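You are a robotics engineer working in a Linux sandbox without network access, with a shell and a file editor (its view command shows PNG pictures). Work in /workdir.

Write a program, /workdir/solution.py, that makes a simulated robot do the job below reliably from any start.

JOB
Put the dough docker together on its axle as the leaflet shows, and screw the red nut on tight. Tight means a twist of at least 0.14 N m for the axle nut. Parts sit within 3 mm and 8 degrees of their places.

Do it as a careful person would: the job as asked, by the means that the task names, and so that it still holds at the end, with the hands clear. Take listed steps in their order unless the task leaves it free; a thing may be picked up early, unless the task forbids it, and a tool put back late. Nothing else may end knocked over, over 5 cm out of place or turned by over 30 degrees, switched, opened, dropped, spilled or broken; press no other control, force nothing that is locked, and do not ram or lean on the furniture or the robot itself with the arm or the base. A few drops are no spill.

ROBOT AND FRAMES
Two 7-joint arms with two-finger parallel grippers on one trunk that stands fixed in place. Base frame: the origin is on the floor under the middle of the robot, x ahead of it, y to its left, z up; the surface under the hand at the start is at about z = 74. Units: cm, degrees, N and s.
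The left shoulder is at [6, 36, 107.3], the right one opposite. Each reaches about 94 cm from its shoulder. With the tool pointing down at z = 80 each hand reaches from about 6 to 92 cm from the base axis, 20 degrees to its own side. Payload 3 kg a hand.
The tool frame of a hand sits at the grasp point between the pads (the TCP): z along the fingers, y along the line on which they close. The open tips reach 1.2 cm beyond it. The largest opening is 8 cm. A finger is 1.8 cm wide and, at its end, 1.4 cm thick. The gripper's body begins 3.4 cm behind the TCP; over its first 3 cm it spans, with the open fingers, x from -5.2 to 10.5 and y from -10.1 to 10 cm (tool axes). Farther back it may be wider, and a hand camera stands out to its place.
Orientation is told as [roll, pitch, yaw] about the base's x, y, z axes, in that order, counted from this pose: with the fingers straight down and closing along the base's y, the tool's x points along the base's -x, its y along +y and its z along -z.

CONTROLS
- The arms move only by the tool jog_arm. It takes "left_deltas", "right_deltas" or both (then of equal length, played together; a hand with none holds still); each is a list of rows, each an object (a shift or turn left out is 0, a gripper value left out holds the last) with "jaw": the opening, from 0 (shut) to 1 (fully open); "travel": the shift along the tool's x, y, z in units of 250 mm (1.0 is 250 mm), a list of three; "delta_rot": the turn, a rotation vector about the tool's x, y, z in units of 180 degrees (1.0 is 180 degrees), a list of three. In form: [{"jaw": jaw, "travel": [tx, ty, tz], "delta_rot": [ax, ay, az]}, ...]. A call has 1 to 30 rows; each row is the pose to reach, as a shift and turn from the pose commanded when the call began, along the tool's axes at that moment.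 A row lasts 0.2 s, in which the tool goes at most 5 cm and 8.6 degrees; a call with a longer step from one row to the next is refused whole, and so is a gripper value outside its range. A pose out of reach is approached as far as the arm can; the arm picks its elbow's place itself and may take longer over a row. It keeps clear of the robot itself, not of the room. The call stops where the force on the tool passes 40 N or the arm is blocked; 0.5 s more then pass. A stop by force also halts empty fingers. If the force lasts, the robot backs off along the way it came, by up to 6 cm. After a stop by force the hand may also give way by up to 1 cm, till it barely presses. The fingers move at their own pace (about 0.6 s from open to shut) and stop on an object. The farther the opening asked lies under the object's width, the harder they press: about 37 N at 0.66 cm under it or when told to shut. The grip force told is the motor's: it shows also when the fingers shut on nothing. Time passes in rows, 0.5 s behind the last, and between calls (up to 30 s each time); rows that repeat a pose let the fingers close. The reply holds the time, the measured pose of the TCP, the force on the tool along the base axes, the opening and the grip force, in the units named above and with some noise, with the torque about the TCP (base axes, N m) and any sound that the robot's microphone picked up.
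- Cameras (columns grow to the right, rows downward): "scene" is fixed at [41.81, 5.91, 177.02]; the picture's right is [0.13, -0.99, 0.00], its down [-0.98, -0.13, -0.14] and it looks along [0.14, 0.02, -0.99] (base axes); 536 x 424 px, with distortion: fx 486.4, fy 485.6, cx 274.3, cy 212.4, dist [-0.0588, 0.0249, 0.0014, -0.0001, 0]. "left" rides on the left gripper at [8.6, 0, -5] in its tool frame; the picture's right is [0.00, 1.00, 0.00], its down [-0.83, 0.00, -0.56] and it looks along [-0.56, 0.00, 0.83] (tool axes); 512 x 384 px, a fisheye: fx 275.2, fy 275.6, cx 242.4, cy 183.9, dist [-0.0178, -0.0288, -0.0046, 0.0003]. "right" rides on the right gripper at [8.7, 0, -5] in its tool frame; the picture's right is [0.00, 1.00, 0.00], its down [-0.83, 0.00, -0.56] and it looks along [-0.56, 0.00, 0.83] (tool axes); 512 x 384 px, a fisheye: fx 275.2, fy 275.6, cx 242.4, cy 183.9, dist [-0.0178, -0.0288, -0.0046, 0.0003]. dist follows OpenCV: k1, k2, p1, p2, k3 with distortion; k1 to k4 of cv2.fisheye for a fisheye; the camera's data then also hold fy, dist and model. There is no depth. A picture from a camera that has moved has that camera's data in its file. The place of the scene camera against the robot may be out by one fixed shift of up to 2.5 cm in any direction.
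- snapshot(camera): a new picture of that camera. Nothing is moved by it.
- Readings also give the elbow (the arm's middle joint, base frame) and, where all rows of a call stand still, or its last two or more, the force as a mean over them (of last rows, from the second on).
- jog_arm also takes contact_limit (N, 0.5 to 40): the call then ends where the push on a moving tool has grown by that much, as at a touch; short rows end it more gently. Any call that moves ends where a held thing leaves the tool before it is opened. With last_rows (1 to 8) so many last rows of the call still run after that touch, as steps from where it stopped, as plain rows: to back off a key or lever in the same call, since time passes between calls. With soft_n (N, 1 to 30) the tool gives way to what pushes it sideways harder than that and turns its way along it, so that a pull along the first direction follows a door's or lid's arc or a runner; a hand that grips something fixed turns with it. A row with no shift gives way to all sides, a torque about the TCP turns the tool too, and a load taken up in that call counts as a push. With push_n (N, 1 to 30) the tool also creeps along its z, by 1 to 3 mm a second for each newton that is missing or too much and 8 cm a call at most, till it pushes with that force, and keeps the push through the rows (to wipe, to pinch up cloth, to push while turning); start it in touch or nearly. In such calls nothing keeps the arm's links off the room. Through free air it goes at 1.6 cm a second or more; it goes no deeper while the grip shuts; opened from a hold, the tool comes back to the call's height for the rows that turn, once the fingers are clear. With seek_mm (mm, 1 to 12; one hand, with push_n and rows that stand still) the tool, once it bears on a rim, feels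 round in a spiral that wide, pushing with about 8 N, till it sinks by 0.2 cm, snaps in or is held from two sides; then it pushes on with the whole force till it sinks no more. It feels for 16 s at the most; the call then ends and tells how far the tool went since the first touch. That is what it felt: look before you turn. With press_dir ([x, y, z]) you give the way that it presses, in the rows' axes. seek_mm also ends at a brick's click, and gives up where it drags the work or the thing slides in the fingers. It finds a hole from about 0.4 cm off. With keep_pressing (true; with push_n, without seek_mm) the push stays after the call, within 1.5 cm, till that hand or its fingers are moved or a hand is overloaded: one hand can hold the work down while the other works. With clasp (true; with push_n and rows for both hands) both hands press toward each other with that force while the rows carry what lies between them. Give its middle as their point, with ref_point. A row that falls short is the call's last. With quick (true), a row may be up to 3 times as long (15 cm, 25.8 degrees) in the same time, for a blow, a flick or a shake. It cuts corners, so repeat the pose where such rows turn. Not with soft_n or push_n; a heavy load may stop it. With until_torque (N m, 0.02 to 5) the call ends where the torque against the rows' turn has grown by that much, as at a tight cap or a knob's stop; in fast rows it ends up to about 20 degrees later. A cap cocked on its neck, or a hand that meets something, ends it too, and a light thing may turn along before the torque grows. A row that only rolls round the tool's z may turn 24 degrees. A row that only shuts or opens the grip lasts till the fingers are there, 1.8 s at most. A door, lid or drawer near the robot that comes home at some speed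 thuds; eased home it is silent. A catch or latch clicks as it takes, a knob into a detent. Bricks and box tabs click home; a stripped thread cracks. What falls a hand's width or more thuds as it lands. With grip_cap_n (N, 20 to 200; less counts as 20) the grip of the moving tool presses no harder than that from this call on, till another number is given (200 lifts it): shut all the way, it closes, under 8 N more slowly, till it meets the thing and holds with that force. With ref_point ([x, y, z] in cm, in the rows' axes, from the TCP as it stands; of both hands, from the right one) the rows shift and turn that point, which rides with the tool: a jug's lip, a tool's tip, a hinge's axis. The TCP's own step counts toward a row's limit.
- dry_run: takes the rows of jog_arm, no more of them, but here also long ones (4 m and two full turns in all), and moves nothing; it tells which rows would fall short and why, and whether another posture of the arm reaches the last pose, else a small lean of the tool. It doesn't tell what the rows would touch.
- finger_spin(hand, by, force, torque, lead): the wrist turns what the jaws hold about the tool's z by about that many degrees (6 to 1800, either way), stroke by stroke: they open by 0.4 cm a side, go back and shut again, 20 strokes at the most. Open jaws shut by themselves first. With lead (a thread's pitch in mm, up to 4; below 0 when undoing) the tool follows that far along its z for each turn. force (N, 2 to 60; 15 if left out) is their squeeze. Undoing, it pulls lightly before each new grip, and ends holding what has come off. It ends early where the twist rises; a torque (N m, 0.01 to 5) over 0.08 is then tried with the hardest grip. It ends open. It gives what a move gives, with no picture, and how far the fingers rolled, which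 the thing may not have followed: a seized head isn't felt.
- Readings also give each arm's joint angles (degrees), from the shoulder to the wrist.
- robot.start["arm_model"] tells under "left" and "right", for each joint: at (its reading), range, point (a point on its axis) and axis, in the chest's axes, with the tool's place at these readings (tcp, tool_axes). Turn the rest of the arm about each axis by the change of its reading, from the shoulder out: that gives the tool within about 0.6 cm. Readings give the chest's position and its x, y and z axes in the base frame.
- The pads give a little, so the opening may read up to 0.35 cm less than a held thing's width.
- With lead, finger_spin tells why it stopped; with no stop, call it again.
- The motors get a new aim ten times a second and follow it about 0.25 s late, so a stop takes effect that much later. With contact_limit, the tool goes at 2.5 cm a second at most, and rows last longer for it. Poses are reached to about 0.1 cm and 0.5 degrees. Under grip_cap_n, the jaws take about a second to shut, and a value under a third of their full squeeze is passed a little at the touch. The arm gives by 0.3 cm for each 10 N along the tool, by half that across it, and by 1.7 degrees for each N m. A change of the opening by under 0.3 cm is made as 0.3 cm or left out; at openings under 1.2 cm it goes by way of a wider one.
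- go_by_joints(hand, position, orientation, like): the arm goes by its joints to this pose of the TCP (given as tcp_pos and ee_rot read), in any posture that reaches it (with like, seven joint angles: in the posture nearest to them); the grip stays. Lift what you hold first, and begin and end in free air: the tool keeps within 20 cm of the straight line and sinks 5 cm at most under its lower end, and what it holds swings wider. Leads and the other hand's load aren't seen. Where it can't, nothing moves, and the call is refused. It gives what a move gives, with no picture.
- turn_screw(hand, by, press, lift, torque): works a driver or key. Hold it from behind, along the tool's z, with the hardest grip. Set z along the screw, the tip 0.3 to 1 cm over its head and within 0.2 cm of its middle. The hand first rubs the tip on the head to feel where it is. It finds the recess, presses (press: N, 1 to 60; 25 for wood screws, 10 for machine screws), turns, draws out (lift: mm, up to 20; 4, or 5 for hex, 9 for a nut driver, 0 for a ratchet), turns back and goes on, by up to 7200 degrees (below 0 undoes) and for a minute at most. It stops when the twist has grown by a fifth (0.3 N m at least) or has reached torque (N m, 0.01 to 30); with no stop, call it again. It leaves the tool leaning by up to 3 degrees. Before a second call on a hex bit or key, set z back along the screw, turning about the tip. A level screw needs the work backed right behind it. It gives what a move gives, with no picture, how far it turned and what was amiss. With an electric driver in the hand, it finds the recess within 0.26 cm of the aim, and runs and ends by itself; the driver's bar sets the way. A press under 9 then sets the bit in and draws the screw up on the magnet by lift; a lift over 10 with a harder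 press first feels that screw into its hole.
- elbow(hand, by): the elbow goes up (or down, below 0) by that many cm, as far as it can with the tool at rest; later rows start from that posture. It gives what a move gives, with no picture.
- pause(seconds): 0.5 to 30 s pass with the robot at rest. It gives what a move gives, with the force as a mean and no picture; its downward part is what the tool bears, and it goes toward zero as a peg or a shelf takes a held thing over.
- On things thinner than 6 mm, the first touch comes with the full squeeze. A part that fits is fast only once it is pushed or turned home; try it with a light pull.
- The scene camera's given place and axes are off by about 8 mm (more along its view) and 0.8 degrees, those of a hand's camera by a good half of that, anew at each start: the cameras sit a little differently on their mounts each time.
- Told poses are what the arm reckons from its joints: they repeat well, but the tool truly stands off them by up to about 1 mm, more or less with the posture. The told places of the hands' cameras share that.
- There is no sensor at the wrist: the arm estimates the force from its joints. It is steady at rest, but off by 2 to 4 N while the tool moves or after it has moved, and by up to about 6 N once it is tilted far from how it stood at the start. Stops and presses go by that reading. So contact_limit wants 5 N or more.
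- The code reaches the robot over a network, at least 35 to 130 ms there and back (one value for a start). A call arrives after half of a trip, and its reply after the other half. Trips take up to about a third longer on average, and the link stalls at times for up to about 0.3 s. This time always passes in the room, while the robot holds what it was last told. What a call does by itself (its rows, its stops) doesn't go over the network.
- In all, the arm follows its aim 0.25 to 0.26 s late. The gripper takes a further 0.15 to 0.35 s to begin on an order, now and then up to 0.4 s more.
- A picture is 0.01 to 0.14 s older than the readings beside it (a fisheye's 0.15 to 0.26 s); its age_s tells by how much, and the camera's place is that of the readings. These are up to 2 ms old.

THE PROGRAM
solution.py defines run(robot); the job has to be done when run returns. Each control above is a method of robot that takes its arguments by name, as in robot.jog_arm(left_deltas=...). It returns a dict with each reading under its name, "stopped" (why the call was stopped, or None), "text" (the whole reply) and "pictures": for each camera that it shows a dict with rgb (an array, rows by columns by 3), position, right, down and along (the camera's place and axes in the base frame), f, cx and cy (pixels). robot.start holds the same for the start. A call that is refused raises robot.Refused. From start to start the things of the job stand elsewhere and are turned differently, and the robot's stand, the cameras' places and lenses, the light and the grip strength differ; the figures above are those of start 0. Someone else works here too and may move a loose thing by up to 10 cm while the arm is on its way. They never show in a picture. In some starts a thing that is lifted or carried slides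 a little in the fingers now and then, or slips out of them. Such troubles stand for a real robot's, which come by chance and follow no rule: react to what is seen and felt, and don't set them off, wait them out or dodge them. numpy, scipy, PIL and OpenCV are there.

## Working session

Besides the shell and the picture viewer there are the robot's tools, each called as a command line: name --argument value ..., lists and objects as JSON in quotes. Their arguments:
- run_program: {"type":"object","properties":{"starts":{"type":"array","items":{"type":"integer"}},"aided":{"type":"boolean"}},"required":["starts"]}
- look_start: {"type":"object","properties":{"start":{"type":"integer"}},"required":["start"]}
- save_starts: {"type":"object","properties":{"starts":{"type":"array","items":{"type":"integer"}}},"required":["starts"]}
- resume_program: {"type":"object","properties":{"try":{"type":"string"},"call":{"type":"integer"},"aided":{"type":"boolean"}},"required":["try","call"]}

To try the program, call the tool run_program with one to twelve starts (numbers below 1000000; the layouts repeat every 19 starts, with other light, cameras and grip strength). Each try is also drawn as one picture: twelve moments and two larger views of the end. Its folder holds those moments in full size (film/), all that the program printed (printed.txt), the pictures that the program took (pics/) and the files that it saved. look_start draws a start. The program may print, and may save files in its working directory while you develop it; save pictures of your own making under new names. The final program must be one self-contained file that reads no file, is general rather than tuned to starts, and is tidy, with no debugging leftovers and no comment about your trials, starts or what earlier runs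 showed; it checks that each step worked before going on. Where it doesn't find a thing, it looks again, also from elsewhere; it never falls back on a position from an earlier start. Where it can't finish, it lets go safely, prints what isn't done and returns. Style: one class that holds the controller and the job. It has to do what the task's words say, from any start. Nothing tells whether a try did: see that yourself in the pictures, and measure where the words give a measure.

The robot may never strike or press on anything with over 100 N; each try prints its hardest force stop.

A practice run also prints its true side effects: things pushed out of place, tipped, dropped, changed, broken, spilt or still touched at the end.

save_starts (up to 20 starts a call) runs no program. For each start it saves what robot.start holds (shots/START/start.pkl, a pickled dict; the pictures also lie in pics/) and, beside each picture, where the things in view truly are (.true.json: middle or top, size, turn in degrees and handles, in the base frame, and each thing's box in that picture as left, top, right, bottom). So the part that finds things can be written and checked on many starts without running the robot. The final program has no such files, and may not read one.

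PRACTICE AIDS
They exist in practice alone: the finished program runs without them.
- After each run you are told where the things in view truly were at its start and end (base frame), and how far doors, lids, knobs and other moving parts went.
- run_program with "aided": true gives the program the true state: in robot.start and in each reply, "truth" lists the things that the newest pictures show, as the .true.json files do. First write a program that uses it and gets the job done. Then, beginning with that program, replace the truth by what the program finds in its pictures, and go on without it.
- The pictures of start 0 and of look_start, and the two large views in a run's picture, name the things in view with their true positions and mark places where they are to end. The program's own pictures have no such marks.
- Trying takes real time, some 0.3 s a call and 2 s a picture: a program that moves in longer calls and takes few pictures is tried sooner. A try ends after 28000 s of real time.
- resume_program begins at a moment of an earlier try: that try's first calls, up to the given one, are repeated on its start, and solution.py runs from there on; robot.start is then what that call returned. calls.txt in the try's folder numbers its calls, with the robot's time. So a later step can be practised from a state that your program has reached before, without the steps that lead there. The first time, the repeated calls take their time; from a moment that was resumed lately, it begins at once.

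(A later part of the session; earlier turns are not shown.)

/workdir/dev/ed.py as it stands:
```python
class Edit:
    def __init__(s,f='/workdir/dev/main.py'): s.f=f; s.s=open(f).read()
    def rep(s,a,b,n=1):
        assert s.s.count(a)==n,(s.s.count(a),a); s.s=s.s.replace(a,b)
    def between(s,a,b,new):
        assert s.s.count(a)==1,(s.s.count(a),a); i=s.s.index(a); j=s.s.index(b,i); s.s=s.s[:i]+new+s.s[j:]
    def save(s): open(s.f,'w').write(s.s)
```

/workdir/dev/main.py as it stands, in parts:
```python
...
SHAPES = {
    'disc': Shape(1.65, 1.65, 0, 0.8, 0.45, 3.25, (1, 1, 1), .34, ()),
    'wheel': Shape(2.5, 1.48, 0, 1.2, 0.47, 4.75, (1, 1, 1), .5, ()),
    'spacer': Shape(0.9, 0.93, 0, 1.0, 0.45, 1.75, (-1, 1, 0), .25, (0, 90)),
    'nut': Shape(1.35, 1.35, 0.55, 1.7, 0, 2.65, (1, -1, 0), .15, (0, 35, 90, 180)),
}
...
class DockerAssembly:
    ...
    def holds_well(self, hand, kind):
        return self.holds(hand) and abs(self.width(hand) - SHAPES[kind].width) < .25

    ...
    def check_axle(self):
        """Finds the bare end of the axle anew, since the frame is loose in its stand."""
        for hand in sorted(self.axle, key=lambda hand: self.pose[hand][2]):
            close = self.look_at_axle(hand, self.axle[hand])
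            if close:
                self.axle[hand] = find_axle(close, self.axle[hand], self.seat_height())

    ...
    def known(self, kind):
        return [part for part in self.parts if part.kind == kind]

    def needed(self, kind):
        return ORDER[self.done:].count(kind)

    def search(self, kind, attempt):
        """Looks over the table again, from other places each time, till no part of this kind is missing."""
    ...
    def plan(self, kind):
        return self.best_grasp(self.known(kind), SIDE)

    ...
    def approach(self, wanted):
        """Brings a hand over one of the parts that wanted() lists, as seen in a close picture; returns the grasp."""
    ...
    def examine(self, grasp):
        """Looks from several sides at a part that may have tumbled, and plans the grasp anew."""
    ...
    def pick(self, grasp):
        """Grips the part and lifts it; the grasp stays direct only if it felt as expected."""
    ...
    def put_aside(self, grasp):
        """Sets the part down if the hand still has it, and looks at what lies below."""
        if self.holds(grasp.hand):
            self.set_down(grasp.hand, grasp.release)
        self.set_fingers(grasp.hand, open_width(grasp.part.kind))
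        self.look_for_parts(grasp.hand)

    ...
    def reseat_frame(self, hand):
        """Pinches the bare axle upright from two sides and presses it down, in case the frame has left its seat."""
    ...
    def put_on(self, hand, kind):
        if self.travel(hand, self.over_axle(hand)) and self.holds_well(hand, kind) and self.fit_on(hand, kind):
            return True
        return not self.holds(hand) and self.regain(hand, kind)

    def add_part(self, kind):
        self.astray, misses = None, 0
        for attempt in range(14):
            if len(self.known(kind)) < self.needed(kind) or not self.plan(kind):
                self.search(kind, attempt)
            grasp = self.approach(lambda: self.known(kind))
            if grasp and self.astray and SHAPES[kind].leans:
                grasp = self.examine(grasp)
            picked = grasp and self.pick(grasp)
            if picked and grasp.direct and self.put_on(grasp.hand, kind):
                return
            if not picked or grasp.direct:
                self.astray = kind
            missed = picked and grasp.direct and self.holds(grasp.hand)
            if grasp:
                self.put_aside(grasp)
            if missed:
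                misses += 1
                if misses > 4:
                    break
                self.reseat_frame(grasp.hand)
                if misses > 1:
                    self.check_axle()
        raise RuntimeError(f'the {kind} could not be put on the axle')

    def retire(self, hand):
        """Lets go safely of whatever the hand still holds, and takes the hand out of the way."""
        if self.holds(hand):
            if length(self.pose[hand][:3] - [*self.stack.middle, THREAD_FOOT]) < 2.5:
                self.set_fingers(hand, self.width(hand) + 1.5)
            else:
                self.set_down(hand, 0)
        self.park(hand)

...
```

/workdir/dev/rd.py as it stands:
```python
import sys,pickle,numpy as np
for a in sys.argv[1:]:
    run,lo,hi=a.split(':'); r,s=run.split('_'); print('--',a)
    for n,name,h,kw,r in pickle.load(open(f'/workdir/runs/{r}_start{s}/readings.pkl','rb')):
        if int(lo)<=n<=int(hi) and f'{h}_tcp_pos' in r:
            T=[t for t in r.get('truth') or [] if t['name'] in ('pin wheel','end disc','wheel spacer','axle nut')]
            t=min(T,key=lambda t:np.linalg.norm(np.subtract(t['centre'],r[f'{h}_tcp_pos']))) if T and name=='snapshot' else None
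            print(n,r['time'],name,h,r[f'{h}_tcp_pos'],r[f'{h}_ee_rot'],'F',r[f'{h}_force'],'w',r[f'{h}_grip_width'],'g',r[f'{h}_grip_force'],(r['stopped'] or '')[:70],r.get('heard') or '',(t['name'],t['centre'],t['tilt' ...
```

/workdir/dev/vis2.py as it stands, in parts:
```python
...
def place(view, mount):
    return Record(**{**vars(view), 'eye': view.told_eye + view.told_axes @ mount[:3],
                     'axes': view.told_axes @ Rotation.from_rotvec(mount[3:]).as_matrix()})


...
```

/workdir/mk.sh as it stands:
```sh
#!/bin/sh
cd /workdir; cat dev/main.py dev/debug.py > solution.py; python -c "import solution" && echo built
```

```bash
cd /workdir; awk '$1>=146 && $1<=160' runs/042_start306/log.txt | grep -v "holds" | cut -c1-180; python dev/rd.py 042_306:146:158 042_308:151:163 042_304:541:553 | cut -c1-200
```

```text
 149   210.8     = best_grasp -> <disc [84.18 13.63 74.  ] left [ 84.14  13.65  75.54 -20.   -10.  ] rel=-10 sure=True lean=0,0 direct=False cost=3.6>
 149   210.8   < approach <disc [84.18 13.63 74.  ] left [ 84.14  13.65  75.54 -20.   -10.  ] rel=-10 sure=True lean=0,0 direct=False cost=3.6>
 149   210.8   > pick <disc [84.18 13.63 74.  ] left [ 84.14  13.65  75.54 -20.   -10.  ] rel=-10 sure=True lean=0,0 direct=False cost=3.6>
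 152   218.5     = lower left 75.54 -> 0.00
 154   220.8   < pick False
 157   223.2   > approach 
 157   223.2     = best_grasp -> <disc [84.3  7.9 74. ] left [  83.72    8.     75.61 -190.     35.  ] rel=35 sure=True lean=0,0 direct=False cost=10.5>
-- 042_306:146:158
146 208.8 jog_arm left [84.11, 13.89, 89.6] [-0.5, -9.7, -19.8] F [1.2, 1.4, 0.7] w 4.81 g 0.0   
147 209.7 jog_arm left [84.06, 13.79, 83.52] [-0.4, -9.9, -19.8] F [0.2, 1.4, -0.1] w 4.81 g 0.0   
148 210.8 pause right [53.02, -35.05, 112.01] [0.2, 0.2, 0.1] F [-0.5, -1.1, 1.6] w 8.01 g 0.1   
150 212.9 jog_arm left [84.18, 13.71, 83.45] [-0.4, -9.9, -19.8] F [-0.4, 1.8, -0.2] w 4.81 g 0.0   
151 215.9 jog_arm left [84.18, 13.7, 77.51] [-0.4, -9.9, -19.8] F [1.3, 0.9, 0.0] w 4.81 g 0.1   
152 218.5 jog_arm left [84.15, 13.73, 75.45] [-0.4, -9.9, -19.8] F [0.1, 0.7, -0.3] w 4.81 g 0.0   
153 219.8 jog_arm left [84.15, 13.73, 75.46] [-0.4, -9.9, -19.8] F [0.1, 0.8, -0.2] w 0.0 g 22.5   
154 220.8 jog_arm left [84.13, 13.74, 83.45] [-0.4, -9.9, -19.8] F [0.7, 1.5, -0.1] w 0.0 g 23.2   
155 222.2 jog_arm left [84.15, 13.73, 83.47] [-0.4, -9.9, -19.8] F [1.4, 1.3, 0.4] w 4.81 g 0.0   
156 223.2 pause right [53.02, -35.04, 112.01] [0.2, 0.2, 0.1] F [-1.5, -2.6, 1.2] w 8.01 g 0.0   
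158 225.4 jog_arm left [84.15, 13.73, 83.47] [-0.4, -9.9, -19.8] F [1.2, 1.2, 0.6] w 4.81 g 0.1   
-- 042_308:151:163
151 216.4 jog_arm left [65.49, 16.56, 83.52] [-0.1, 0.0, -9.8] F [-0.9, 1.8, -0.3] w 3.28 g 0.1   
152 218.1 jog_arm left [80.22, 5.56, 83.6] [-0.1, -4.8, -9.8] F [-0.8, 1.0, 0.1] w 3.28 g 0.1   
153 219.2 pause right [52.92, -34.95, 112.03] [-0.2, -0.1, 0.0] F [-0.7, -1.2, 0.6] w 8.01 g 0.0   
155 221.5 jog_arm left [80.1, 5.63, 83.57] [-0.1, -4.9, -9.8] F [-0.7, 0.6, -0.2] w 3.28 g 0.0   
156 224.4 jog_arm left [80.13, 5.58, 77.55] [-0.1, -4.9, -9.8] F [0.0, 0.1, 0.3] w 3.28 g 0.0   
157 227.0 jog_arm left [80.14, 5.58, 75.59] [-0.1, -4.9, -9.8] F [-0.7, 0.6, 0.5] w 3.28 g 0.1   
158 228.2 jog_arm left [80.14, 5.57, 75.59] [-0.1, -4.9, -9.8] F [-0.6, 0.7, 0.5] w 0.0 g 15.6   
159 229.2 jog_arm left [80.08, 5.66, 83.51] [-0.1, -4.9, -9.8] F [-0.5, 0.2, -0.3] w 0.0 g 16.0   
160 230.3 jog_arm left [80.13, 5.61, 83.57] [-0.1, -4.9, -9.8] F [-0.6, 0.1, -0.2] w 3.2 g 0.0   
161 231.4 pause right [52.92, -34.96, 112.03] [-0.2, -0.1, 0.0] F [1.8, -0.5, -0.7] w 8.01 g 0.1   
163 233.4 jog_arm left [80.13, 5.61, 83.56] [-0.1, -4.9, -9.8] F [-0.5, 0.1, -0.3] w 4.79 g 0.1   
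-- 042_304:541:553
541 768.3 jog_arm right [74.35, -6.71, 89.47] [0.3, 0.0, 149.9] F [-2.2, -1.4, -0.5] w 3.3 g 0.0   
542 769.3 jog_arm right [74.45, -6.7, 83.52] [0.1, 0.1, 149.9] F [-1.3, -0.6, -0.8] w 3.3 g 0.1   
543 770.4 pause right [74.42, -6.7, 83.51] [0.1, 0.0, 149.9] F [-1.9, -0.2, -2.5] w 3.3 g 0.0   
545 771.8 jog_arm right [74.42, -6.71, 83.5] [0.1, 0.0, 149.9] F [-1.6, -0.5, -2.2] w 3.3 g 0.1   
546 774.8 jog_arm right [74.32, -6.73, 77.48] [0.1, 0.0, 149.9] F [-1.3, -0.9, -0.2] w 3.3 g 0.0   
547 777.4 jog_arm right [74.37, -6.72, 75.42] [0.1, 0.0, 149.9] F [-2.6, -0.6, -1.8] w 3.3 g 0.1   
548 778.5 jog_arm right [74.36, -6.72, 75.43] [0.1, 0.0, 149.9] F [-2.3, -0.5, -1.4] w 0.0 g 20.0   
549 779.5 jog_arm right [74.32, -6.7, 83.43] [0.1, 0.1, 149.9] F [-1.1, -0.6, -1.5] w 0.0 g 20.3   
550 780.7 jog_arm right [74.33, -6.69, 83.45] [0.1, 0.1, 149.9] F [-1.5, -0.9, -0.2] w 3.19 g 0.0   
551 781.8 pause right [74.32, -6.69, 83.45] [0.1, 0.1, 149.9] F [-1.4, -0.7, -0.2] w 3.19 g 0.0   
553 783.1 jog_arm right [74.32, -6.69, 83.45] [0.1, 0.1, 149.9] F [-1.3, -0.9, -0.1] w 3.19 g 0.1   
```

```bash
cd /workdir; python - <<'E'
import sys; sys.path.insert(0,'dev')
from ed import Edit
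e=Edit()
src=open('dev/main.py').read()
a=src.index('    def add_part('); b=src.index('    def retire(')
e.rep(src[a:b],'''    def next_grasp(self, kind, attempt):
        if len(self.known(kind)) < self.needed(kind) or not self.plan(kind):
            self.search(kind, attempt)
        grasp = self.approach(lambda: self.known(kind))
        return self.examine(grasp) if grasp and self.astray and SHAPES[kind].leans else grasp

    def add_part(self, kind):
        """Puts the next part in its place. One that can't go there as it is held is set down and taken anew."""
        self.astray, misses = None, 0
        for attempt in range(14):
            grasp = self.next_grasp(kind, attempt)
            picked = grasp and self.pick(grasp)
            if picked and grasp.direct and self.put_on(grasp.hand, kind):
                return
            if not picked or grasp.direct:
                self.astray = kind
            missed_axle = picked and grasp.direct and self.holds_well(grasp.hand, kind)
            if grasp:
                self.put_aside(grasp)
            if missed_axle:
                misses += 1
                if misses > 4:
                    break
                self.reseat_frame(grasp.hand)
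                if misses > 1:
                    self.check_axle()
        raise RuntimeError(f'the {kind} could not be put on the axle')

''')
e.save()
E
cp dev/main.py dev/main_v6.py; ./mk.sh
```

```text
built
```

run_program --starts '[310,311,312,313,314,315,316,317,318,319,320,321]'

```text
start 310: the program ran to its end; ended at 1038 s after 596 calls; force stops 0; side effects: none; picture: runs/043_start310/film.png
truly, at the start (base frame, cm): end disc middle [53.5, 0.3, 74.4], turned 87.0 degrees; pin wheel middle [66.6, 14.8, 74.6], turned -22.0 degrees; wheel spacer middle [42.1, -2.7, 74.5], turned 123.0 degrees; pin wheel middle [57.6, 9.4, 74.6], turned -105.0 degrees; wheel spacer middle [47.9, -0.4, 74.5], turned -89.0 degrees; pin wheel middle [46.8, 18.9, 74.6], turned -109.0 degrees; wheel spacer middle [54.3, -14.3, 74.5], turned 96.0 degrees; pin wheel middle [75.4, -6.4, 74.6], turned -113.0 degrees; wheel spacer middle [69.8, 5.7, 74.5], turned 147.0 degrees; pin wheel middle [71.4, 28.4, 74.6], turned -2.0 degrees; end disc middle [74.3, 10.8, 74.4], turned 111.0 degrees; axle nut middle [70.4, -15.9, 74.9], turned 17.0 degrees; docker frame middle [63.3, -6.4, 82.8], turned -90.0 degrees; stone spring middle [55.3, -36.5, 74.8], turned -90.0 degrees; crank washer middle [62.3, -36.5, 74.2], turned -90.0 degrees
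truly, at the end (base frame, cm): end disc middle [63.3, 1.0, 87.7], turned 131.0 degrees; pin wheel middle [63.3, 1.0, 82.3], turned 43.0 degrees; pin wheel middle [63.3, 1.0, 80.2], turned -77.0 degrees; pin wheel middle [63.3, 1.0, 84.5], turned -76.0 degrees; pin wheel middle [63.3, 1.0, 86.7], turned 76.0 degrees; pin wheel middle [63.3, 1.0, 78.0], turned 14.0 degrees; end disc middle [63.3, 1.0, 77.0], turned 150.0 degrees; axle nut middle [63.3, 1.0, 89.1], turned -152.0 degrees; stone spring middle [55.3, -36.5, 74.8], turned -90.0 degrees; stone casing middle [63.8, -43.5, 76.6], turned -90.0 degrees; bed stone middle [55.3, -43.5, 74.8], turned -90.0 degrees; crank washer middle [62.3, -36.5, 74.2], turned -90.0 degrees; crank nut middle [70.3, -36.0, 74.9], turned -90.0 degrees; cork pad middle [55.3, -51.5, 74.4], turned -90.0 degrees; runner stone middle [63.3, -52.2, 75.0], turned -90.0 degrees; docker frame middle [63.3, -6.4, 82.8], turned -90.0 degrees

start 311: the program ran to its end; ended at 1018 s after 607 calls; force stops 0; side effects: none; picture: runs/043_start311/film.png
truly, at the start (base frame, cm): end disc middle [49.8, 6.3, 74.4], turned -19.0 degrees; pin wheel middle [62.4, -17.3, 74.6], turned -101.0 degrees; wheel spacer middle [78.3, 9.7, 74.5], turned 144.0 degrees; pin wheel middle [91.3, 24.4, 74.6], turned -13.0 degrees; wheel spacer middle [50.3, -3.0, 74.5], turned -58.0 degrees; pin wheel middle [68.1, 24.2, 74.6], turned -147.0 degrees; wheel spacer middle [72.7, 8.0, 74.5], turned -162.0 degrees; pin wheel middle [69.3, 14.5, 74.6], turned -154.0 degrees; wheel spacer middle [76.0, -12.0, 74.5], turned 86.0 degrees; pin wheel middle [76.5, 0.2, 74.6], turned -138.0 degrees; end disc middle [51.6, 16.7,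 74.4], turned -163.0 degrees; axle nut middle [74.2, -17.9, 74.9], turned -88.0 degrees; docker frame middle [63.3, -1.3, 82.8], turned -90.0 degrees; stone spring middle [55.3, -31.5, 74.8], turned -90.0 degrees; crank washer middle [62.3, -31.5, 74.2], turned -90.0 degrees; bed stone middle [55.3, -38.5, 74.8], turned -90.0 degrees
truly, at the end (base frame, cm): end disc middle [63.3, 6.0, 87.7], turned -70.0 degrees; pin wheel middle [63.3, 6.0, 80.2], turned -165.0 degrees; wheel spacer middle [63.3, 6.0, 83.4], turned 144.0 degrees; pin wheel middle [63.3, 6.0, 86.7], turned -43.0 degrees; pin wheel middle [63.3, 6.0, 78.0], turned -134.0 degrees; wheel spacer middle [63.3, 6.0, 85.6], turned -32.0 degrees; pin wheel middle [63.3, 6.0, 82.3], turned -165.0 degrees; pin wheel middle [63.3, 6.0, 84.5], turned -104.0 degrees; end disc middle [63.3, 6.0, 77.0], turned -132.0 degrees; axle nut middle [63.3, 6.0, 89.1], turned -108.0 degrees; stone casing middle [63.8, -38.5, 76.6], turned -90.0 degrees; stone spring middle [55.3, -31.5, 74.8], turned -90.0 degrees; bed stone middle [55.3, -38.5, 74.8], turned -90.0 degrees; crank washer middle [62.3, -31.5, 74.2], turned -90.0 degrees; cork pad middle [55.3, -46.5, 74.4], turned -90.0 degrees; runner stone middle [63.3, -47.2, 75.0], turned -90.0 degrees

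start 312: the program ran to its end; ended at 1218 s after 805 calls; force stops 0; side effects: none; picture: runs/043_start312/film.png
truly, at the start (base frame, cm): end disc middle [63.5, -27.7, 74.4], turned -120.0 degrees; pin wheel middle [58.0, 15.6, 74.6], turned 19.0 degrees; wheel spacer middle [68.2, -18.8, 74.5], turned 32.0 degrees; pin wheel middle [67.1, 32.7, 74.6], turned -88.0 degrees; wheel spacer middle [42.7, -15.2, 74.5], turned 14.0 degrees; pin wheel middle [51.6, -15.2, 74.6], turned 1.0 degrees; wheel spacer middle [53.2, -5.9, 74.5], turned -122.0 degrees; pin wheel middle [77.1, 17.8, 74.6], turned 37.0 degrees; wheel spacer middle [72.1, -0.4, 74.5], turned -178.0 degrees; pin wheel middle [74.0, -10.4, 74.6], turned 151.0 degrees; end disc middle [65.3, 15.3, 74.4], turned 68.0 degrees; axle nut middle [45.8, -9.2, 74.9], turned 69.0 degrees; docker frame middle [63.3, -6.4, 82.8], turned -90.0 degrees; stone spring middle [55.3, -36.5, 74.8], turned -90.0 degrees; crank washer middle [62.3, -36.5, 74.2], turned -90.0 degrees; crank nut middle [70.3, -36.0, 74.9], turned -90.0 degrees
truly, at the end (base frame, cm): end disc middle [63.3, 1.0, 87.7], turned -67.0 degrees; pin wheel middle [63.3, 1.0, 84.5], turned 45.0 degrees; wheel spacer middle [63.3, 1.0, 85.6], turned -90.0 degrees; pin wheel middle [63.3, 1.0, 78.0], turned -74.0 degrees; pin wheel middle [63.3, 1.0, 80.2], turned -44.0 degrees; pin wheel middle [63.3, 1.0, 82.3], turned 75.0 degrees; pin wheel middle [63.3, 1.0, 86.7], turned -135.0 degrees; end disc middle [63.3, 1.0, 77.0], turned 98.0 degrees; axle nut middle [63.3, 1.0, 89.1], turned 112.0 degrees; stone spring middle [55.3, -36.5, 74.8], turned -90.0 degrees; stone casing middle [63.8, -43.5, 76.6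], turned -90.0 degrees; bed stone middle [55.3, -43.5, 74.8], turned -90.0 degrees; crank washer middle [62.3, -36.5, 74.2], turned -90.0 degrees; crank nut middle [70.3, -36.0, 74.9], turned -90.0 degrees; cork pad middle [55.3, -51.5, 74.4], turned -90.0 degrees; docker frame middle [63.3, -6.4, 82.8], turned -90.0 degrees

start 313: the program ran to its end; ended at 1139 s after 695 calls; force stops 0; side effects: none; picture: runs/043_start313/film.png
truly, at the start (base frame, cm): end disc middle [70.3, -7.1, 74.4], turned 51.0 degrees; pin wheel middle [62.7, 38.0, 74.6], turned -120.0 degrees; wheel spacer middle [54.1, 8.1, 74.5], turned -166.0 degrees; pin wheel middle [44.9, 11.0, 74.6], turned -62.0 degrees; wheel spacer middle [61.1, -9.4, 74.5], turned -113.0 degrees; pin wheel middle [73.3, 30.1, 74.6], turned 144.0 degrees; wheel spacer middle [72.0, 1.8, 74.5], turned 73.0 degrees; pin wheel middle [61.9, 20.2, 74.6], turned 16.0 degrees; wheel spacer middle [69.6, 20.9, 74.5], turned 124.0 degrees; pin wheel middle [68.9, -16.8, 74.6], turned 81.0 degrees; end disc middle [44.8, 22.3, 74.4], turned -125.0 degrees; axle nut middle [70.7, 14.7, 74.9], turned -24.0 degrees; stone spring middle [55.3, -26.5, 74.8], turned -90.0 degrees; stone casing middle [63.8, -33.5, 76.6], turned -90.0 degrees; docker frame middle [63.3, 3.6, 82.8], turned -90.0 degrees; bed stone middle [55.3, -33.5, 74.8], turned -90.0 degrees
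truly, at the end (base frame, cm): end disc middle [63.3, 11.0, 87.7], turned -78.0 degrees; pin wheel middle [63.3, 11.0, 78.0], turned -101.0 degrees; pin wheel middle [63.3, 10.9, 80.2], turned -15.0 degrees; wheel spacer middle [63.3, 10.9, 85.6], turned -168.0 degrees; pin wheel middle [63.3, 11.0, 84.5], turned 136.0 degrees; wheel spacer middle [63.3, 11.0, 83.4], turned -89.0 degrees; pin wheel middle [63.3, 10.9, 82.3], turned 104.0 degrees; pin wheel middle [63.3, 10.9, 86.7], turned -135.0 degrees; end disc middle [63.3, 11.0, 77.0], turned -94.0 degrees; axle nut middle [63.3, 11.0, 89.1], turned -95.0 degrees; stone casing middle [63.8, -33.5, 76.6], turned -90.0 degrees; bed stone middle [55.3, -33.5, 74.8], turned -90.0 degrees; stone spring middle [55.3, -26.5, 74.8], turned -90.0 degrees; cork pad middle [55.3, -41.5, 74.4], turned -90.0 degrees; runner stone middle [63.3, -42.2, 75.0], turned -90.0 degrees; crank washer middle [62.3, -26.5, 74.2], turned -90.0 degrees

start 314: the program ran to its end; ended at 1030 s after 606 calls; force stops 0; side effects: none; picture: runs/043_start314/film.png
truly, at the start (base frame, cm): end disc middle [58.6, -0.9, 74.4], turned -172.0 degrees; pin wheel middle [76.1, 20.0, 74.6], turned -112.0 degrees; wheel spacer middle [49.9, 6.8, 74.5], turned 165.0 degrees; pin wheel middle [49.6, -0.8, 74.6], turned 19.0 degrees; wheel spacer middle [62.5, -21.8, 74.5], turned 127.0 degrees; pin wheel middle [62.8, 19.3, 74.6], turned 78.0 degrees; wheel spacer middle [74.8, -17.8, 74.5], turned 44.0 degrees; pin wheel middle [74.1, 33.5, 74.6], turned 162.0 degrees; wheel spacer middle [69.6, -17.3, 74.5], turned -38.0 degrees; pin wheel middle [90.0, 35.0, 74.6], turned 58.0 degrees; end disc middle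 [80.6, -2.4, 74.4], turned -24.0 degrees; axle nut middle [56.0, -8.4, 74.9], turned 52.0 degrees; stone spring middle [60.3, -31.5, 74.8], turned -90.0 degrees; docker frame middle [68.3, -1.4, 82.8], turned -90.0 degrees; bed stone middle [60.3, -38.5, 74.8], turned -90.0 degrees; crank washer middle [67.3, -31.5, 74.2], turned -90.0 degrees
truly, at the end (base frame, cm): end disc middle [68.3, 6.0, 87.7], turned -155.0 degrees; pin wheel middle [68.3, 5.9, 84.5], turned -75.0 degrees; pin wheel middle [68.3, 5.9, 80.2], turned 76.0 degrees; wheel spacer middle [68.3, 6.0, 85.6], turned 178.0 degrees; pin wheel middle [68.3, 5.9, 78.0], turned 105.0 degrees; pin wheel middle [68.3, 6.0, 82.3], turned 165.0 degrees; pin wheel middle [68.3, 6.0, 86.7], turned 43.0 degrees; end disc middle [68.3, 5.9, 77.0], turned 177.0 degrees; axle nut middle [68.3, 6.0, 89.1], turned 13.0 degrees; stone spring middle [60.3, -31.5, 74.8], turned -90.0 degrees; bed stone middle [60.3, -38.5, 74.8], turned -90.0 degrees; stone casing middle [68.8, -38.5, 76.6], turned -90.0 degrees; cork pad middle [60.3, -46.5, 74.4], turned -90.0 degrees; crank washer middle [67.3, -31.5, 74.2], turned -90.0 degrees; runner stone middle [68.3, -47.2, 75.0], turned -90.0 degrees; crank nut middle [75.3, -31.0, 74.9], turned -90.0 degrees

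start 315: the program ran to its end; ended at 1133 s after 696 calls; force stops 0; side effects: none; picture: runs/043_start315/film.png
truly, at the start (base frame, cm): end disc middle [78.5, -25.7, 74.4], turned 105.0 degrees; pin wheel middle [76.1, 34.6, 74.6], turned 89.0 degrees; wheel spacer middle [52.2, -2.6, 74.5], turned 132.0 degrees; pin wheel middle [51.5, 4.4, 74.6], turned 51.0 degrees; wheel spacer middle [76.6, -12.1, 74.5], turned 42.0 degrees; pin wheel middle [57.7, -14.6, 74.6], turned 82.0 degrees; wheel spacer middle [77.5, -0.7, 74.5], turned -88.0 degrees; pin wheel middle [65.8, 28.7, 74.6], turned -82.0 degrees; wheel spacer middle [61.0, 11.9, 74.5], turned 92.0 degrees; pin wheel middle [73.2, 21.0, 74.6], turned 162.0 degrees; end disc middle [80.4, 6.8, 74.4], turned -162.0 degrees; axle nut middle [60.8, -0.5, 74.9], turned 96.0 degrees; docker frame middle [68.3, -1.4, 82.8], turned -90.0 degrees; stone spring middle [60.3, -31.5, 74.8], turned -90.0 degrees; crank washer middle [67.3, -31.5, 74.2], turned -90.0 degrees; bed stone middle [60.3, -38.5, 74.8], turned -90.0 degrees
truly, at the end (base frame, cm): end disc middle [68.3, 6.0, 87.7], turned -58.0 degrees; pin wheel middle [68.3, 5.9, 80.2], turned 102.0 degrees; pin wheel middle [68.3, 5.9, 82.3], turned 101.0 degrees; pin wheel middle [68.3, 5.9, 78.0], turned 44.0 degrees; wheel spacer middle [68.3, 5.9, 85.6], turned 71.0 degrees; pin wheel middle [68.3, 5.9, 84.5], turned -79.0 degrees; pin wheel middle [68.3, 5.9, 86.7], turned -167.0 degrees; end disc middle [68.3, 5.9, 77.0], turned -84.0 degrees; axle nut middle [68.3, 6.0, 89.1], turned 96.0 degrees; stone spring middle [60.3, -31.5, 74.8], turned -90.0 degrees; bed stone middle [60.3, -38.5, 74.8], turned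 -90.0 degrees; stone casing middle [68.8, -38.5, 76.6], turned -90.0 degrees; cork pad middle [60.3, -46.5, 74.4], turned -90.0 degrees; crank washer middle [67.3, -31.5, 74.2], turned -90.0 degrees; runner stone middle [68.3, -47.2, 75.0], turned -90.0 degrees; crank nut middle [75.3, -31.0, 74.9], turned -90.0 degrees

start 316: the program ran to its end; ended at 1007 s after 618 calls; force stops 0; side effects: none; picture: runs/043_start316/film.png
truly, at the start (base frame, cm): end disc middle [59.3, 35.9, 74.4], turned -1.0 degrees; pin wheel middle [45.5, 19.5, 74.6], turned -144.0 degrees; wheel spacer middle [44.4, 2.4, 74.5], turned -124.0 degrees; pin wheel middle [77.4, 16.0, 74.6], turned -153.0 degrees; wheel spacer middle [67.4, -16.1, 74.5], turned 48.0 degrees; pin wheel middle [55.6, -5.5, 74.6], turned -73.0 degrees; wheel spacer middle [68.2, -9.9, 74.5], turned -57.0 degrees; pin wheel middle [70.1, 28.8, 74.6], turned -6.0 degrees; wheel spacer middle [73.1, -5.4, 74.5], turned -95.0 degrees; pin wheel middle [59.4, 23.0, 74.6], turned -139.0 degrees; end disc middle [71.1, -0.3, 74.4], turned 2.0 degrees; axle nut middle [69.4, 15.8, 74.9], turned -35.0 degrees; docker frame middle [63.3, 3.6, 82.8], turned -90.0 degrees; stone spring middle [55.3, -26.5, 74.8], turned -90.0 degrees
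truly, at the end (base frame, cm): end disc middle [63.3, 11.0, 87.7], turned -1.0 degrees; pin wheel middle [63.3, 11.0, 84.5], turned -104.0 degrees; pin wheel middle [63.3, 11.0, 80.2], turned -134.0 degrees; wheel spacer middle [63.3, 10.9, 85.6], turned 99.0 degrees; pin wheel middle [63.3, 11.0, 86.7], turned -135.0 degrees; wheel spacer middle [63.3, 11.0, 83.4], turned -146.0 degrees; pin wheel middle [63.2, 11.0, 78.0], turned 15.0 degrees; pin wheel middle [63.2, 11.0, 82.3], turned -103.0 degrees; end disc middle [63.2, 11.0, 77.0], turned -149.0 degrees; axle nut middle [63.3, 11.0, 89.1], turned -25.0 degrees; stone casing middle [63.8, -33.5, 76.6], turned -90.0 degrees; bed stone middle [55.3, -33.5, 74.8], turned -90.0 degrees; stone spring middle [55.3, -26.5, 74.8], turned -90.0 degrees; cork pad middle [55.3, -41.5, 74.4], turned -90.0 degrees; runner stone middle [63.3, -42.2, 75.0], turned -90.0 degrees; crank washer middle [62.3, -26.5, 74.2], turned -90.0 degrees

start 317: the program ran to its end; ended at 1072 s after 697 calls; force stops 0; side effects: none; picture: runs/043_start317/film.png
truly, at the start (base frame, cm): end disc middle [57.2, -5.1, 74.4], turned -72.0 degrees; pin wheel middle [49.0, -20.4, 74.6], turned 21.0 degrees; wheel spacer middle [73.7, -12.1, 74.5], turned 47.0 degrees; pin wheel middle [64.6, 22.1, 74.6], turned -112.0 degrees; wheel spacer middle [55.7, -16.8, 74.5], turned -155.0 degrees; pin wheel middle [47.1, 7.8, 74.6], turned 177.0 degrees; wheel spacer middle [57.5, -11.8, 74.5], turned 15.0 degrees; pin wheel middle [72.7, 37.1, 74.6], turned 38.0 degrees; wheel spacer middle [76.0, 12.0, 74.5], turned -138.0 degrees; pin wheel middle [51.0, -0.7, 74.6], turned -86.0 degrees; end disc middle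 [71.3, -5.7, 74.4], turned 36.0 degrees; axle nut middle [69.8, -19.8, 74.9], turned -80.0 degrees; docker frame middle [63.3, -1.4, 82.8], turned -90.0 degrees; stone spring middle [55.3, -31.5, 74.8], turned -90.0 degrees; crank washer middle [62.3, -31.5, 74.2], turned -90.0 degrees; bed stone middle [55.3, -38.5, 74.8], turned -90.0 degrees
truly, at the end (base frame, cm): end disc middle [63.3, 5.9, 77.0], turned -69.0 degrees; pin wheel middle [63.3, 5.9, 86.7], turned 15.0 degrees; pin wheel middle [63.3, 5.9, 82.3], turned -74.0 degrees; pin wheel middle [63.3, 5.9, 80.2], turned -135.0 degrees; pin wheel middle [63.3, 5.9, 78.0], turned 43.0 degrees; pin wheel middle [63.3, 5.9, 84.5], turned -104.0 degrees; end disc middle [63.3, 5.9, 87.7], turned 37.0 degrees; axle nut middle [63.3, 6.0, 89.1], turned -140.0 degrees; stone casing middle [63.8, -38.5, 76.6], turned -90.0 degrees; stone spring middle [55.3, -31.5, 74.8], turned -90.0 degrees; bed stone middle [55.3, -38.5, 74.8], turned -90.0 degrees; crank washer middle [62.3, -31.5, 74.2], turned -90.0 degrees; cork pad middle [55.3, -46.5, 74.4], turned -90.0 degrees; runner stone middle [63.3, -47.2, 75.0], turned -90.0 degrees; crank nut middle [70.3, -31.0, 74.9], turned -90.0 degrees; crank grip middle [77.8, -32.5, 75.9], turned -90.0 degrees

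start 318: the program ran to its end; ended at 1193 s after 745 calls; force stops 0; side effects: none; picture: runs/043_start318/film.png
truly, at the start (base frame, cm): end disc middle [53.4, -11.1, 74.4], turned 125.0 degrees; pin wheel middle [59.7, 4.5, 74.6], turned -133.0 degrees; wheel spacer middle [69.5, -13.9, 74.5], turned 69.0 degrees; pin wheel middle [50.0, 20.0, 74.6], turned -21.0 degrees; wheel spacer middle [64.9, -23.7, 74.5], turned 11.0 degrees; pin wheel middle [80.4, -17.0, 74.6], turned -28.0 degrees; wheel spacer middle [77.7, -8.3, 74.5], turned 134.0 degrees; pin wheel middle [49.1, 7.5, 74.6], turned -130.0 degrees; wheel spacer middle [67.3, -18.7, 74.5], turned 110.0 degrees; pin wheel middle [83.9, -6.8, 74.6], turned 164.0 degrees; end disc middle [83.2, 30.5, 74.4], turned 140.0 degrees; axle nut middle [76.2, 10.5, 74.9], turned 3.0 degrees; stone casing middle [68.8, -38.5, 76.6], turned -90.0 degrees; stone spring middle [60.3, -31.5, 74.8], turned -90.0 degrees; bed stone middle [60.3, -38.5, 74.8], turned -90.0 degrees; crank washer middle [67.3, -31.5, 74.2], turned -90.0 degrees
truly, at the end (base frame, cm): end disc middle [68.3, 6.0, 77.0], turned 87.0 degrees; pin wheel middle [68.3, 6.0, 80.2], turned -104.0 degrees; wheel spacer middle [68.3, 6.0, 85.6], turned -10.0 degrees; pin wheel middle [68.3, 6.0, 82.3], turned -44.0 degrees; pin wheel middle [68.3, 5.9, 84.5], turned 46.0 degrees; pin wheel middle [68.3, 6.0, 78.0], turned 169.0 degrees; pin wheel middle [68.3, 6.0, 86.7], turned 76.0 degrees; end disc middle [68.3, 6.0, 87.7], turned 151.0 degrees; axle nut middle [68.3, 6.0, 89.1], turned 15.0 degrees; stone spring middle [60.3, -31.5, 74.8], turned -90.0 degrees; bed stone middle [60.3, -38.5, 74.8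], turned -90.0 degrees; stone casing middle [68.8, -38.5, 76.6], turned -90.0 degrees; cork pad middle [60.3, -46.5, 74.4], turned -90.0 degrees; crank washer middle [67.3, -31.5, 74.2], turned -90.0 degrees; runner stone middle [68.3, -47.2, 75.0], turned -90.0 degrees; crank nut middle [75.3, -31.0, 74.9], turned -90.0 degrees

start 319: the program ran to its end; ended at 1281 s after 831 calls; force stops 0; side effects: none; picture: runs/043_start319/film.png
truly, at the start (base frame, cm): end disc middle [74.3, -3.0, 74.4], turned -42.0 degrees; pin wheel middle [70.1, 13.1, 74.6], turned 126.0 degrees; wheel spacer middle [56.7, 21.5, 74.5], turned 39.0 degrees; pin wheel middle [65.4, 44.4, 74.6], turned 5.0 degrees; wheel spacer middle [45.5, -11.7, 74.5], turned 96.0 degrees; pin wheel middle [36.7, 20.0, 74.6], turned 173.0 degrees; wheel spacer middle [53.6, 2.4, 74.5], turned 89.0 degrees; pin wheel middle [58.4, 32.4, 74.6], turned -96.0 degrees; wheel spacer middle [71.5, 6.0, 74.5], turned 35.0 degrees; pin wheel middle [71.1, 25.3, 74.6], turned -102.0 degrees; end disc middle [51.4, 19.6, 74.4], turned -15.0 degrees; axle nut middle [45.5, -4.9, 74.9], turned 166.0 degrees; docker frame middle [63.3, 3.7, 82.8], turned -90.0 degrees; crank nut middle [70.3, -26.0, 74.9], turned -90.0 degrees; crank washer middle [62.3, -26.5, 74.2], turned -90.0 degrees; stone casing middle [63.8, -33.5, 76.6], turned -90.0 degrees
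truly, at the end (base frame, cm): end disc middle [63.2, 11.0, 88.0], turned -75.0 degrees; pin wheel middle [63.2, 11.2, 78.3], turned 175.0 degrees; pin wheel middle [63.2, 11.1, 82.7], turned -134.0 degrees; pin wheel middle [63.2, 11.0, 87.0], turned -136.0 degrees; wheel spacer middle [63.2, 11.0, 85.9], turned 169.0 degrees; pin wheel middle [63.2, 11.1, 80.5], turned -78.0 degrees; wheel spacer middle [63.2, 11.1, 83.7], turned 94.0 degrees; pin wheel middle [63.2, 11.0, 84.8], turned -104.0 degrees; end disc middle [63.2, 11.2, 77.3], turned 7.0 degrees; axle nut middle [63.2, 10.9, 89.5], turned 108.0 degrees; stone casing middle [63.8, -33.5, 76.6], turned -90.0 degrees; bed stone middle [55.3, -33.5, 74.8], turned -90.0 degrees; stone spring middle [55.3, -26.5, 74.8], turned -90.0 degrees; cork pad middle [55.3, -41.5, 74.4], turned -90.0 degrees; runner stone middle [63.3, -42.2, 75.0], turned -90.0 degrees; crank washer middle [62.3, -26.5, 74.2], turned -90.0 degrees

start 320: the program ran to its end; ended at 1094 s after 653 calls; force stops 0; side effects: none; picture: runs/043_start320/film.png
truly, at the start (base frame, cm): end disc middle [71.1, 15.9, 74.4], turned -110.0 degrees; pin wheel middle [45.9, 7.9, 74.6], turned 166.0 degrees; wheel spacer middle [73.4, -4.9, 74.5], turned -16.0 degrees; pin wheel middle [61.7, 9.4, 74.6], turned -40.0 degrees; wheel spacer middle [59.6, -29.2, 74.5], turned -19.0 degrees; pin wheel middle [57.9, 28.8, 74.6], turned -175.0 degrees; wheel spacer middle [42.6, -9.5, 74.5], turned -120.0 degrees; pin wheel middle [70.5, -16.2, 74.6], turned 58.0 degrees; wheel spacer middle [62.6, -21.3, 74.5], turned -98.0 degrees; pin wheel middle [74.5, 25.9, 74.6], turned 133.0 degrees; end disc middle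 [70.2, 35.0, 74.4], turned 161.0 degrees; axle nut middle [53.6, -3.6, 74.9], turned 139.0 degrees; docker frame middle [63.3, -6.4, 82.8], turned -90.0 degrees; stone spring middle [55.3, -36.5, 74.8], turned -90.0 degrees; crank washer middle [62.3, -36.5, 74.2], turned -90.0 degrees; crank nut middle [70.3, -36.0, 74.9], turned -90.0 degrees
truly, at the end (base frame, cm): end disc middle [63.3, 0.9, 77.0], turned -80.0 degrees; pin wheel middle [63.3, 0.9, 78.0], turned 108.0 degrees; pin wheel middle [63.3, 0.9, 84.5], turned -104.0 degrees; pin wheel middle [63.3, 0.9, 80.2], turned -166.0 degrees; pin wheel middle [63.3, 0.9, 86.7], turned -167.0 degrees; pin wheel middle [63.3, 0.9, 82.3], turned 166.0 degrees; end disc middle [63.3, 1.0, 87.7], turned 177.0 degrees; axle nut middle [63.3, 1.0, 89.1], turned 159.0 degrees; stone spring middle [55.3, -36.5, 74.8], turned -90.0 degrees; stone casing middle [63.8, -43.5, 76.6], turned -90.0 degrees; bed stone middle [55.3, -43.5, 74.8], turned -90.0 degrees; crank washer middle [62.3, -36.5, 74.2], turned -90.0 degrees; crank nut middle [70.3, -36.0, 74.9], turned -90.0 degrees; cork pad middle [55.3, -51.5, 74.4], turned -90.0 degrees; runner stone middle [63.3, -52.2, 75.0], turned -90.0 degrees; docker frame middle [63.3, -6.4, 82.8], turned -90.0 degrees

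start 321: the program ran to its end; ended at 895 s after 547 calls; force stops 0; side effects: none; picture: runs/043_start321/film.png
truly, at the start (base frame, cm): end disc middle [65.3, 17.8, 74.4], turned -137.0 degrees; pin wheel middle [62.6, 26.0, 74.6], turned 105.0 degrees; wheel spacer middle [54.7, 1.9, 74.5], turned 11.0 degrees; pin wheel middle [35.1, 10.9, 74.6], turned -175.0 degrees; pin wheel middle [53.9, 23.9, 74.6], turned 171.0 degrees; wheel spacer middle [44.0, 4.0, 74.5], turned -158.0 degrees; pin wheel middle [60.9, 36.4, 74.6], turned -38.0 degrees; wheel spacer middle [68.5, -17.1, 74.5], turned 34.0 degrees; pin wheel middle [75.0, 31.5, 74.6], turned 154.0 degrees; end disc middle [74.4, -12.6, 74.4], turned -73.0 degrees; axle nut middle [76.0, 3.4, 74.9], turned 40.0 degrees; docker frame middle [63.3, -1.4, 82.8], turned -90.0 degrees; stone spring middle [55.3, -31.5, 74.8], turned -90.0 degrees
truly, at the end (base frame, cm): end disc middle [63.3, 6.1, 87.7], turned -84.0 degrees; pin wheel middle [63.3, 6.0, 82.3], turned 135.0 degrees; wheel spacer middle [63.3, 6.1, 85.6], turned 10.0 degrees; pin wheel middle [63.3, 6.1, 84.5], turned 104.0 degrees; pin wheel middle [63.3, 6.1, 78.0], turned -170.0 degrees; pin wheel middle [63.3, 6.1, 86.7], turned -15.0 degrees; pin wheel middle [63.3, 6.0, 80.2], turned 169.0 degrees; end disc middle [63.3, 6.1, 77.0], turned -92.0 degrees; axle nut middle [63.3, 6.0, 89.1], turned 72.0 degrees; stone casing middle [63.8, -38.5, 76.6], turned -90.0 degrees; stone spring middle [55.3, -31.5, 74.8], turned -90.0 degrees; bed stone middle [55.3, -38.5, 74.8], turned -90.0 degrees; crank washer middle [62.3, -31.5, 74.2], turned -90.0 degrees; cork pad middle [55.3, -46.5, 74.4],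 turned -90.0 degrees; runner stone middle [63.3, -47.2, 75.0], turned -90.0 degrees; crank nut middle [70.3, -31.0, 74.9], turned -90.0 degrees
```

```bash
cd /workdir; python dev/sum.py 043 2>&1 | cut -c1-500; N=$(grep -n "add_part disc" runs/043_start319/log.txt | tail -1 | cut -d: -f1); tail -n +$N runs/043_start319/log.txt | grep -v "holds\|best_grasp\|approach\|pick" | cut -c1-200
```

```text
310 calls 596 t 1038 cpu 62.49 wall-elbow 13.6 F 15 top 0.93 spin 720 720 678! 2! | sd; 9@488 seek 0.36; 11@567 seek 0.10  
311 calls 607 t 1018 cpu 64.74 wall-elbow 16.2 F 9 top 0.93 spin 720 720 674! 2! | sd; sd; 9@489 miss; 11@578 seek 0.01  
312 calls 805 t 1218 cpu 68.02 wall-elbow 13.6 F 7 top 0.00 spin 720 720 720 2! | 3@250 SLIP z=84.94; 3@273 regain False; 3@276 search; 5@379 seek 3.53; 6@412 seek 3.55; 8@472 SLIP z=89.30; 8@495 regain False; 8@531 exam 0.0; 8@537 miss; 8@566 exam 0.0; 9@607 SLIP z=92.52; 9@631 regain False; sd; 11@776 seek 0.17  
313 calls 695 t 1139 cpu 75.37 wall-elbow 23.3 F 8 top 0.00 spin 720 720 679! 2! | sd; 1@210 SLIP z=93.90; 1@232 regain False; 1@235 search; sd; sd; 9@553 SLIP z=83.50; sd; 11@665 seek 0.10  
314 calls 606 t 1030 cpu 62.29 wall-elbow 16.1 F 8 top 0.94 spin 720 720 679! 2! | sd; 5@346 seek 3.41; sd; 11@576 seek 0.26  
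315 calls 696 t 1133 cpu 86.69 wall-elbow 18.9 F 6 top 0.93 spin 720 720 675! 2! | sd; sd; sd; -1@211 SLIP z=87.90; sd; 5@419 seek 3.53; sd; 11@667 seek 0.37  
316 calls 618 t 1007 cpu 66.60 wall-elbow 23.9 F 14 top 0.96 spin 720 720 675! 2! | sd; sd; 11@589 seek 0.00  
317 calls 697 t 1072 cpu 85.05 wall-elbow 18.4 F 13 top 0.95 spin 720 720 674! 2! | sd; sd; 4@348 seek 3.57; 8@456 search; 8@495 exam 0.0; sd; 8@541 exam 0.0; 11@667 seek 0.24  
318 calls 745 t 1192 cpu 83.52 wall-elbow 18.9 F 5 top 0.05 spin 720 720 720 2! | 1@182 miss; 1@185 search; 5@398 SLIP z=83.48; 5@418 regain False; 5@421 search; sd; sd; sd; 11@716 seek 0.00  
319 calls 831 t 1280 cpu 83.89 wall-elbow 22.2 F 11 top 0.00 spin 720 720 720 2! | sd; sd; 0@227 seek 3.53; 5@392 miss; 5@408 SLIP z=83.42; 5@408 miss; 5@427 SLIP z=88.01; 5@448 regain False; 5@451 search; 5@474 miss; 6@530 SLIP z=94.79; 6@550 regain False; 6@583 exam 0.0; sd; 11@808 seek 0.32  
320 calls 653 t 1094 cpu 67.25 wall-elbow 13.8 F 11 top 0.96 spin 720 720 679! 2! | 0@155 miss; 0@158 search; sd; sd; 10@598 seek 0.76; 11@624 seek -0.02  
321 calls 547 t 895 cpu 63.13 wall-elbow 19.0 F 8 top 0.94 spin 720 720 720 2! | sd; 11@518 seek 0.13  
 736   986.8 > add_part disc
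 757  1021.2     = lower left 75.45 -> 0.00
 765  1030.7   > thread_on left disc
 769  1035.9     = lower left 88.90 15 -> 0.00
 770  1037.0   < thread_on True
 773  1039.0   = top_score left disc -> 1.00
 773  1039.0 > add_part nut
 793  1064.8     = lower right 75.45 -> 0.00
 802  1074.9   > screw_on right
 806  1079.7     ! jog_arm right row 10 (right hand): the force on the tool changed by as much as was asked pos [63.37 11.00 90.68] w 2.69 {}
 806  1079.7     = lower right 89.85 6 -> 0.83
 807  1097.0     ! jog_arm right  pos [63.12 10.85 90.36] w 2.69 {'the right tool went since the first touch': [-0.24, -0.19, 0.06]}
 808  1097.9     = feel_for_axle right -> 0.32
 811  1151.0     = spin right 720 -> [720.00 False]
 813  1202.7     = spin right 720 -> [720.00 False]
 815  1254.0     = spin right 720 -> [720.00 False]
 817  1267.2     ! finger_spin right the twist at the wrist rose to the torque asked for pos [63.36 10.89 90.17] w 4.18 {'fingers rolled': 2.0, 'strokes': 2}
 817  1267.2     = spin right 720 -> [2.00 True]
 818  1267.9   < screw_on True
 824  1272.2   = top_score right nut -> 1.00
 831  1280.5 cpu 83.89
```

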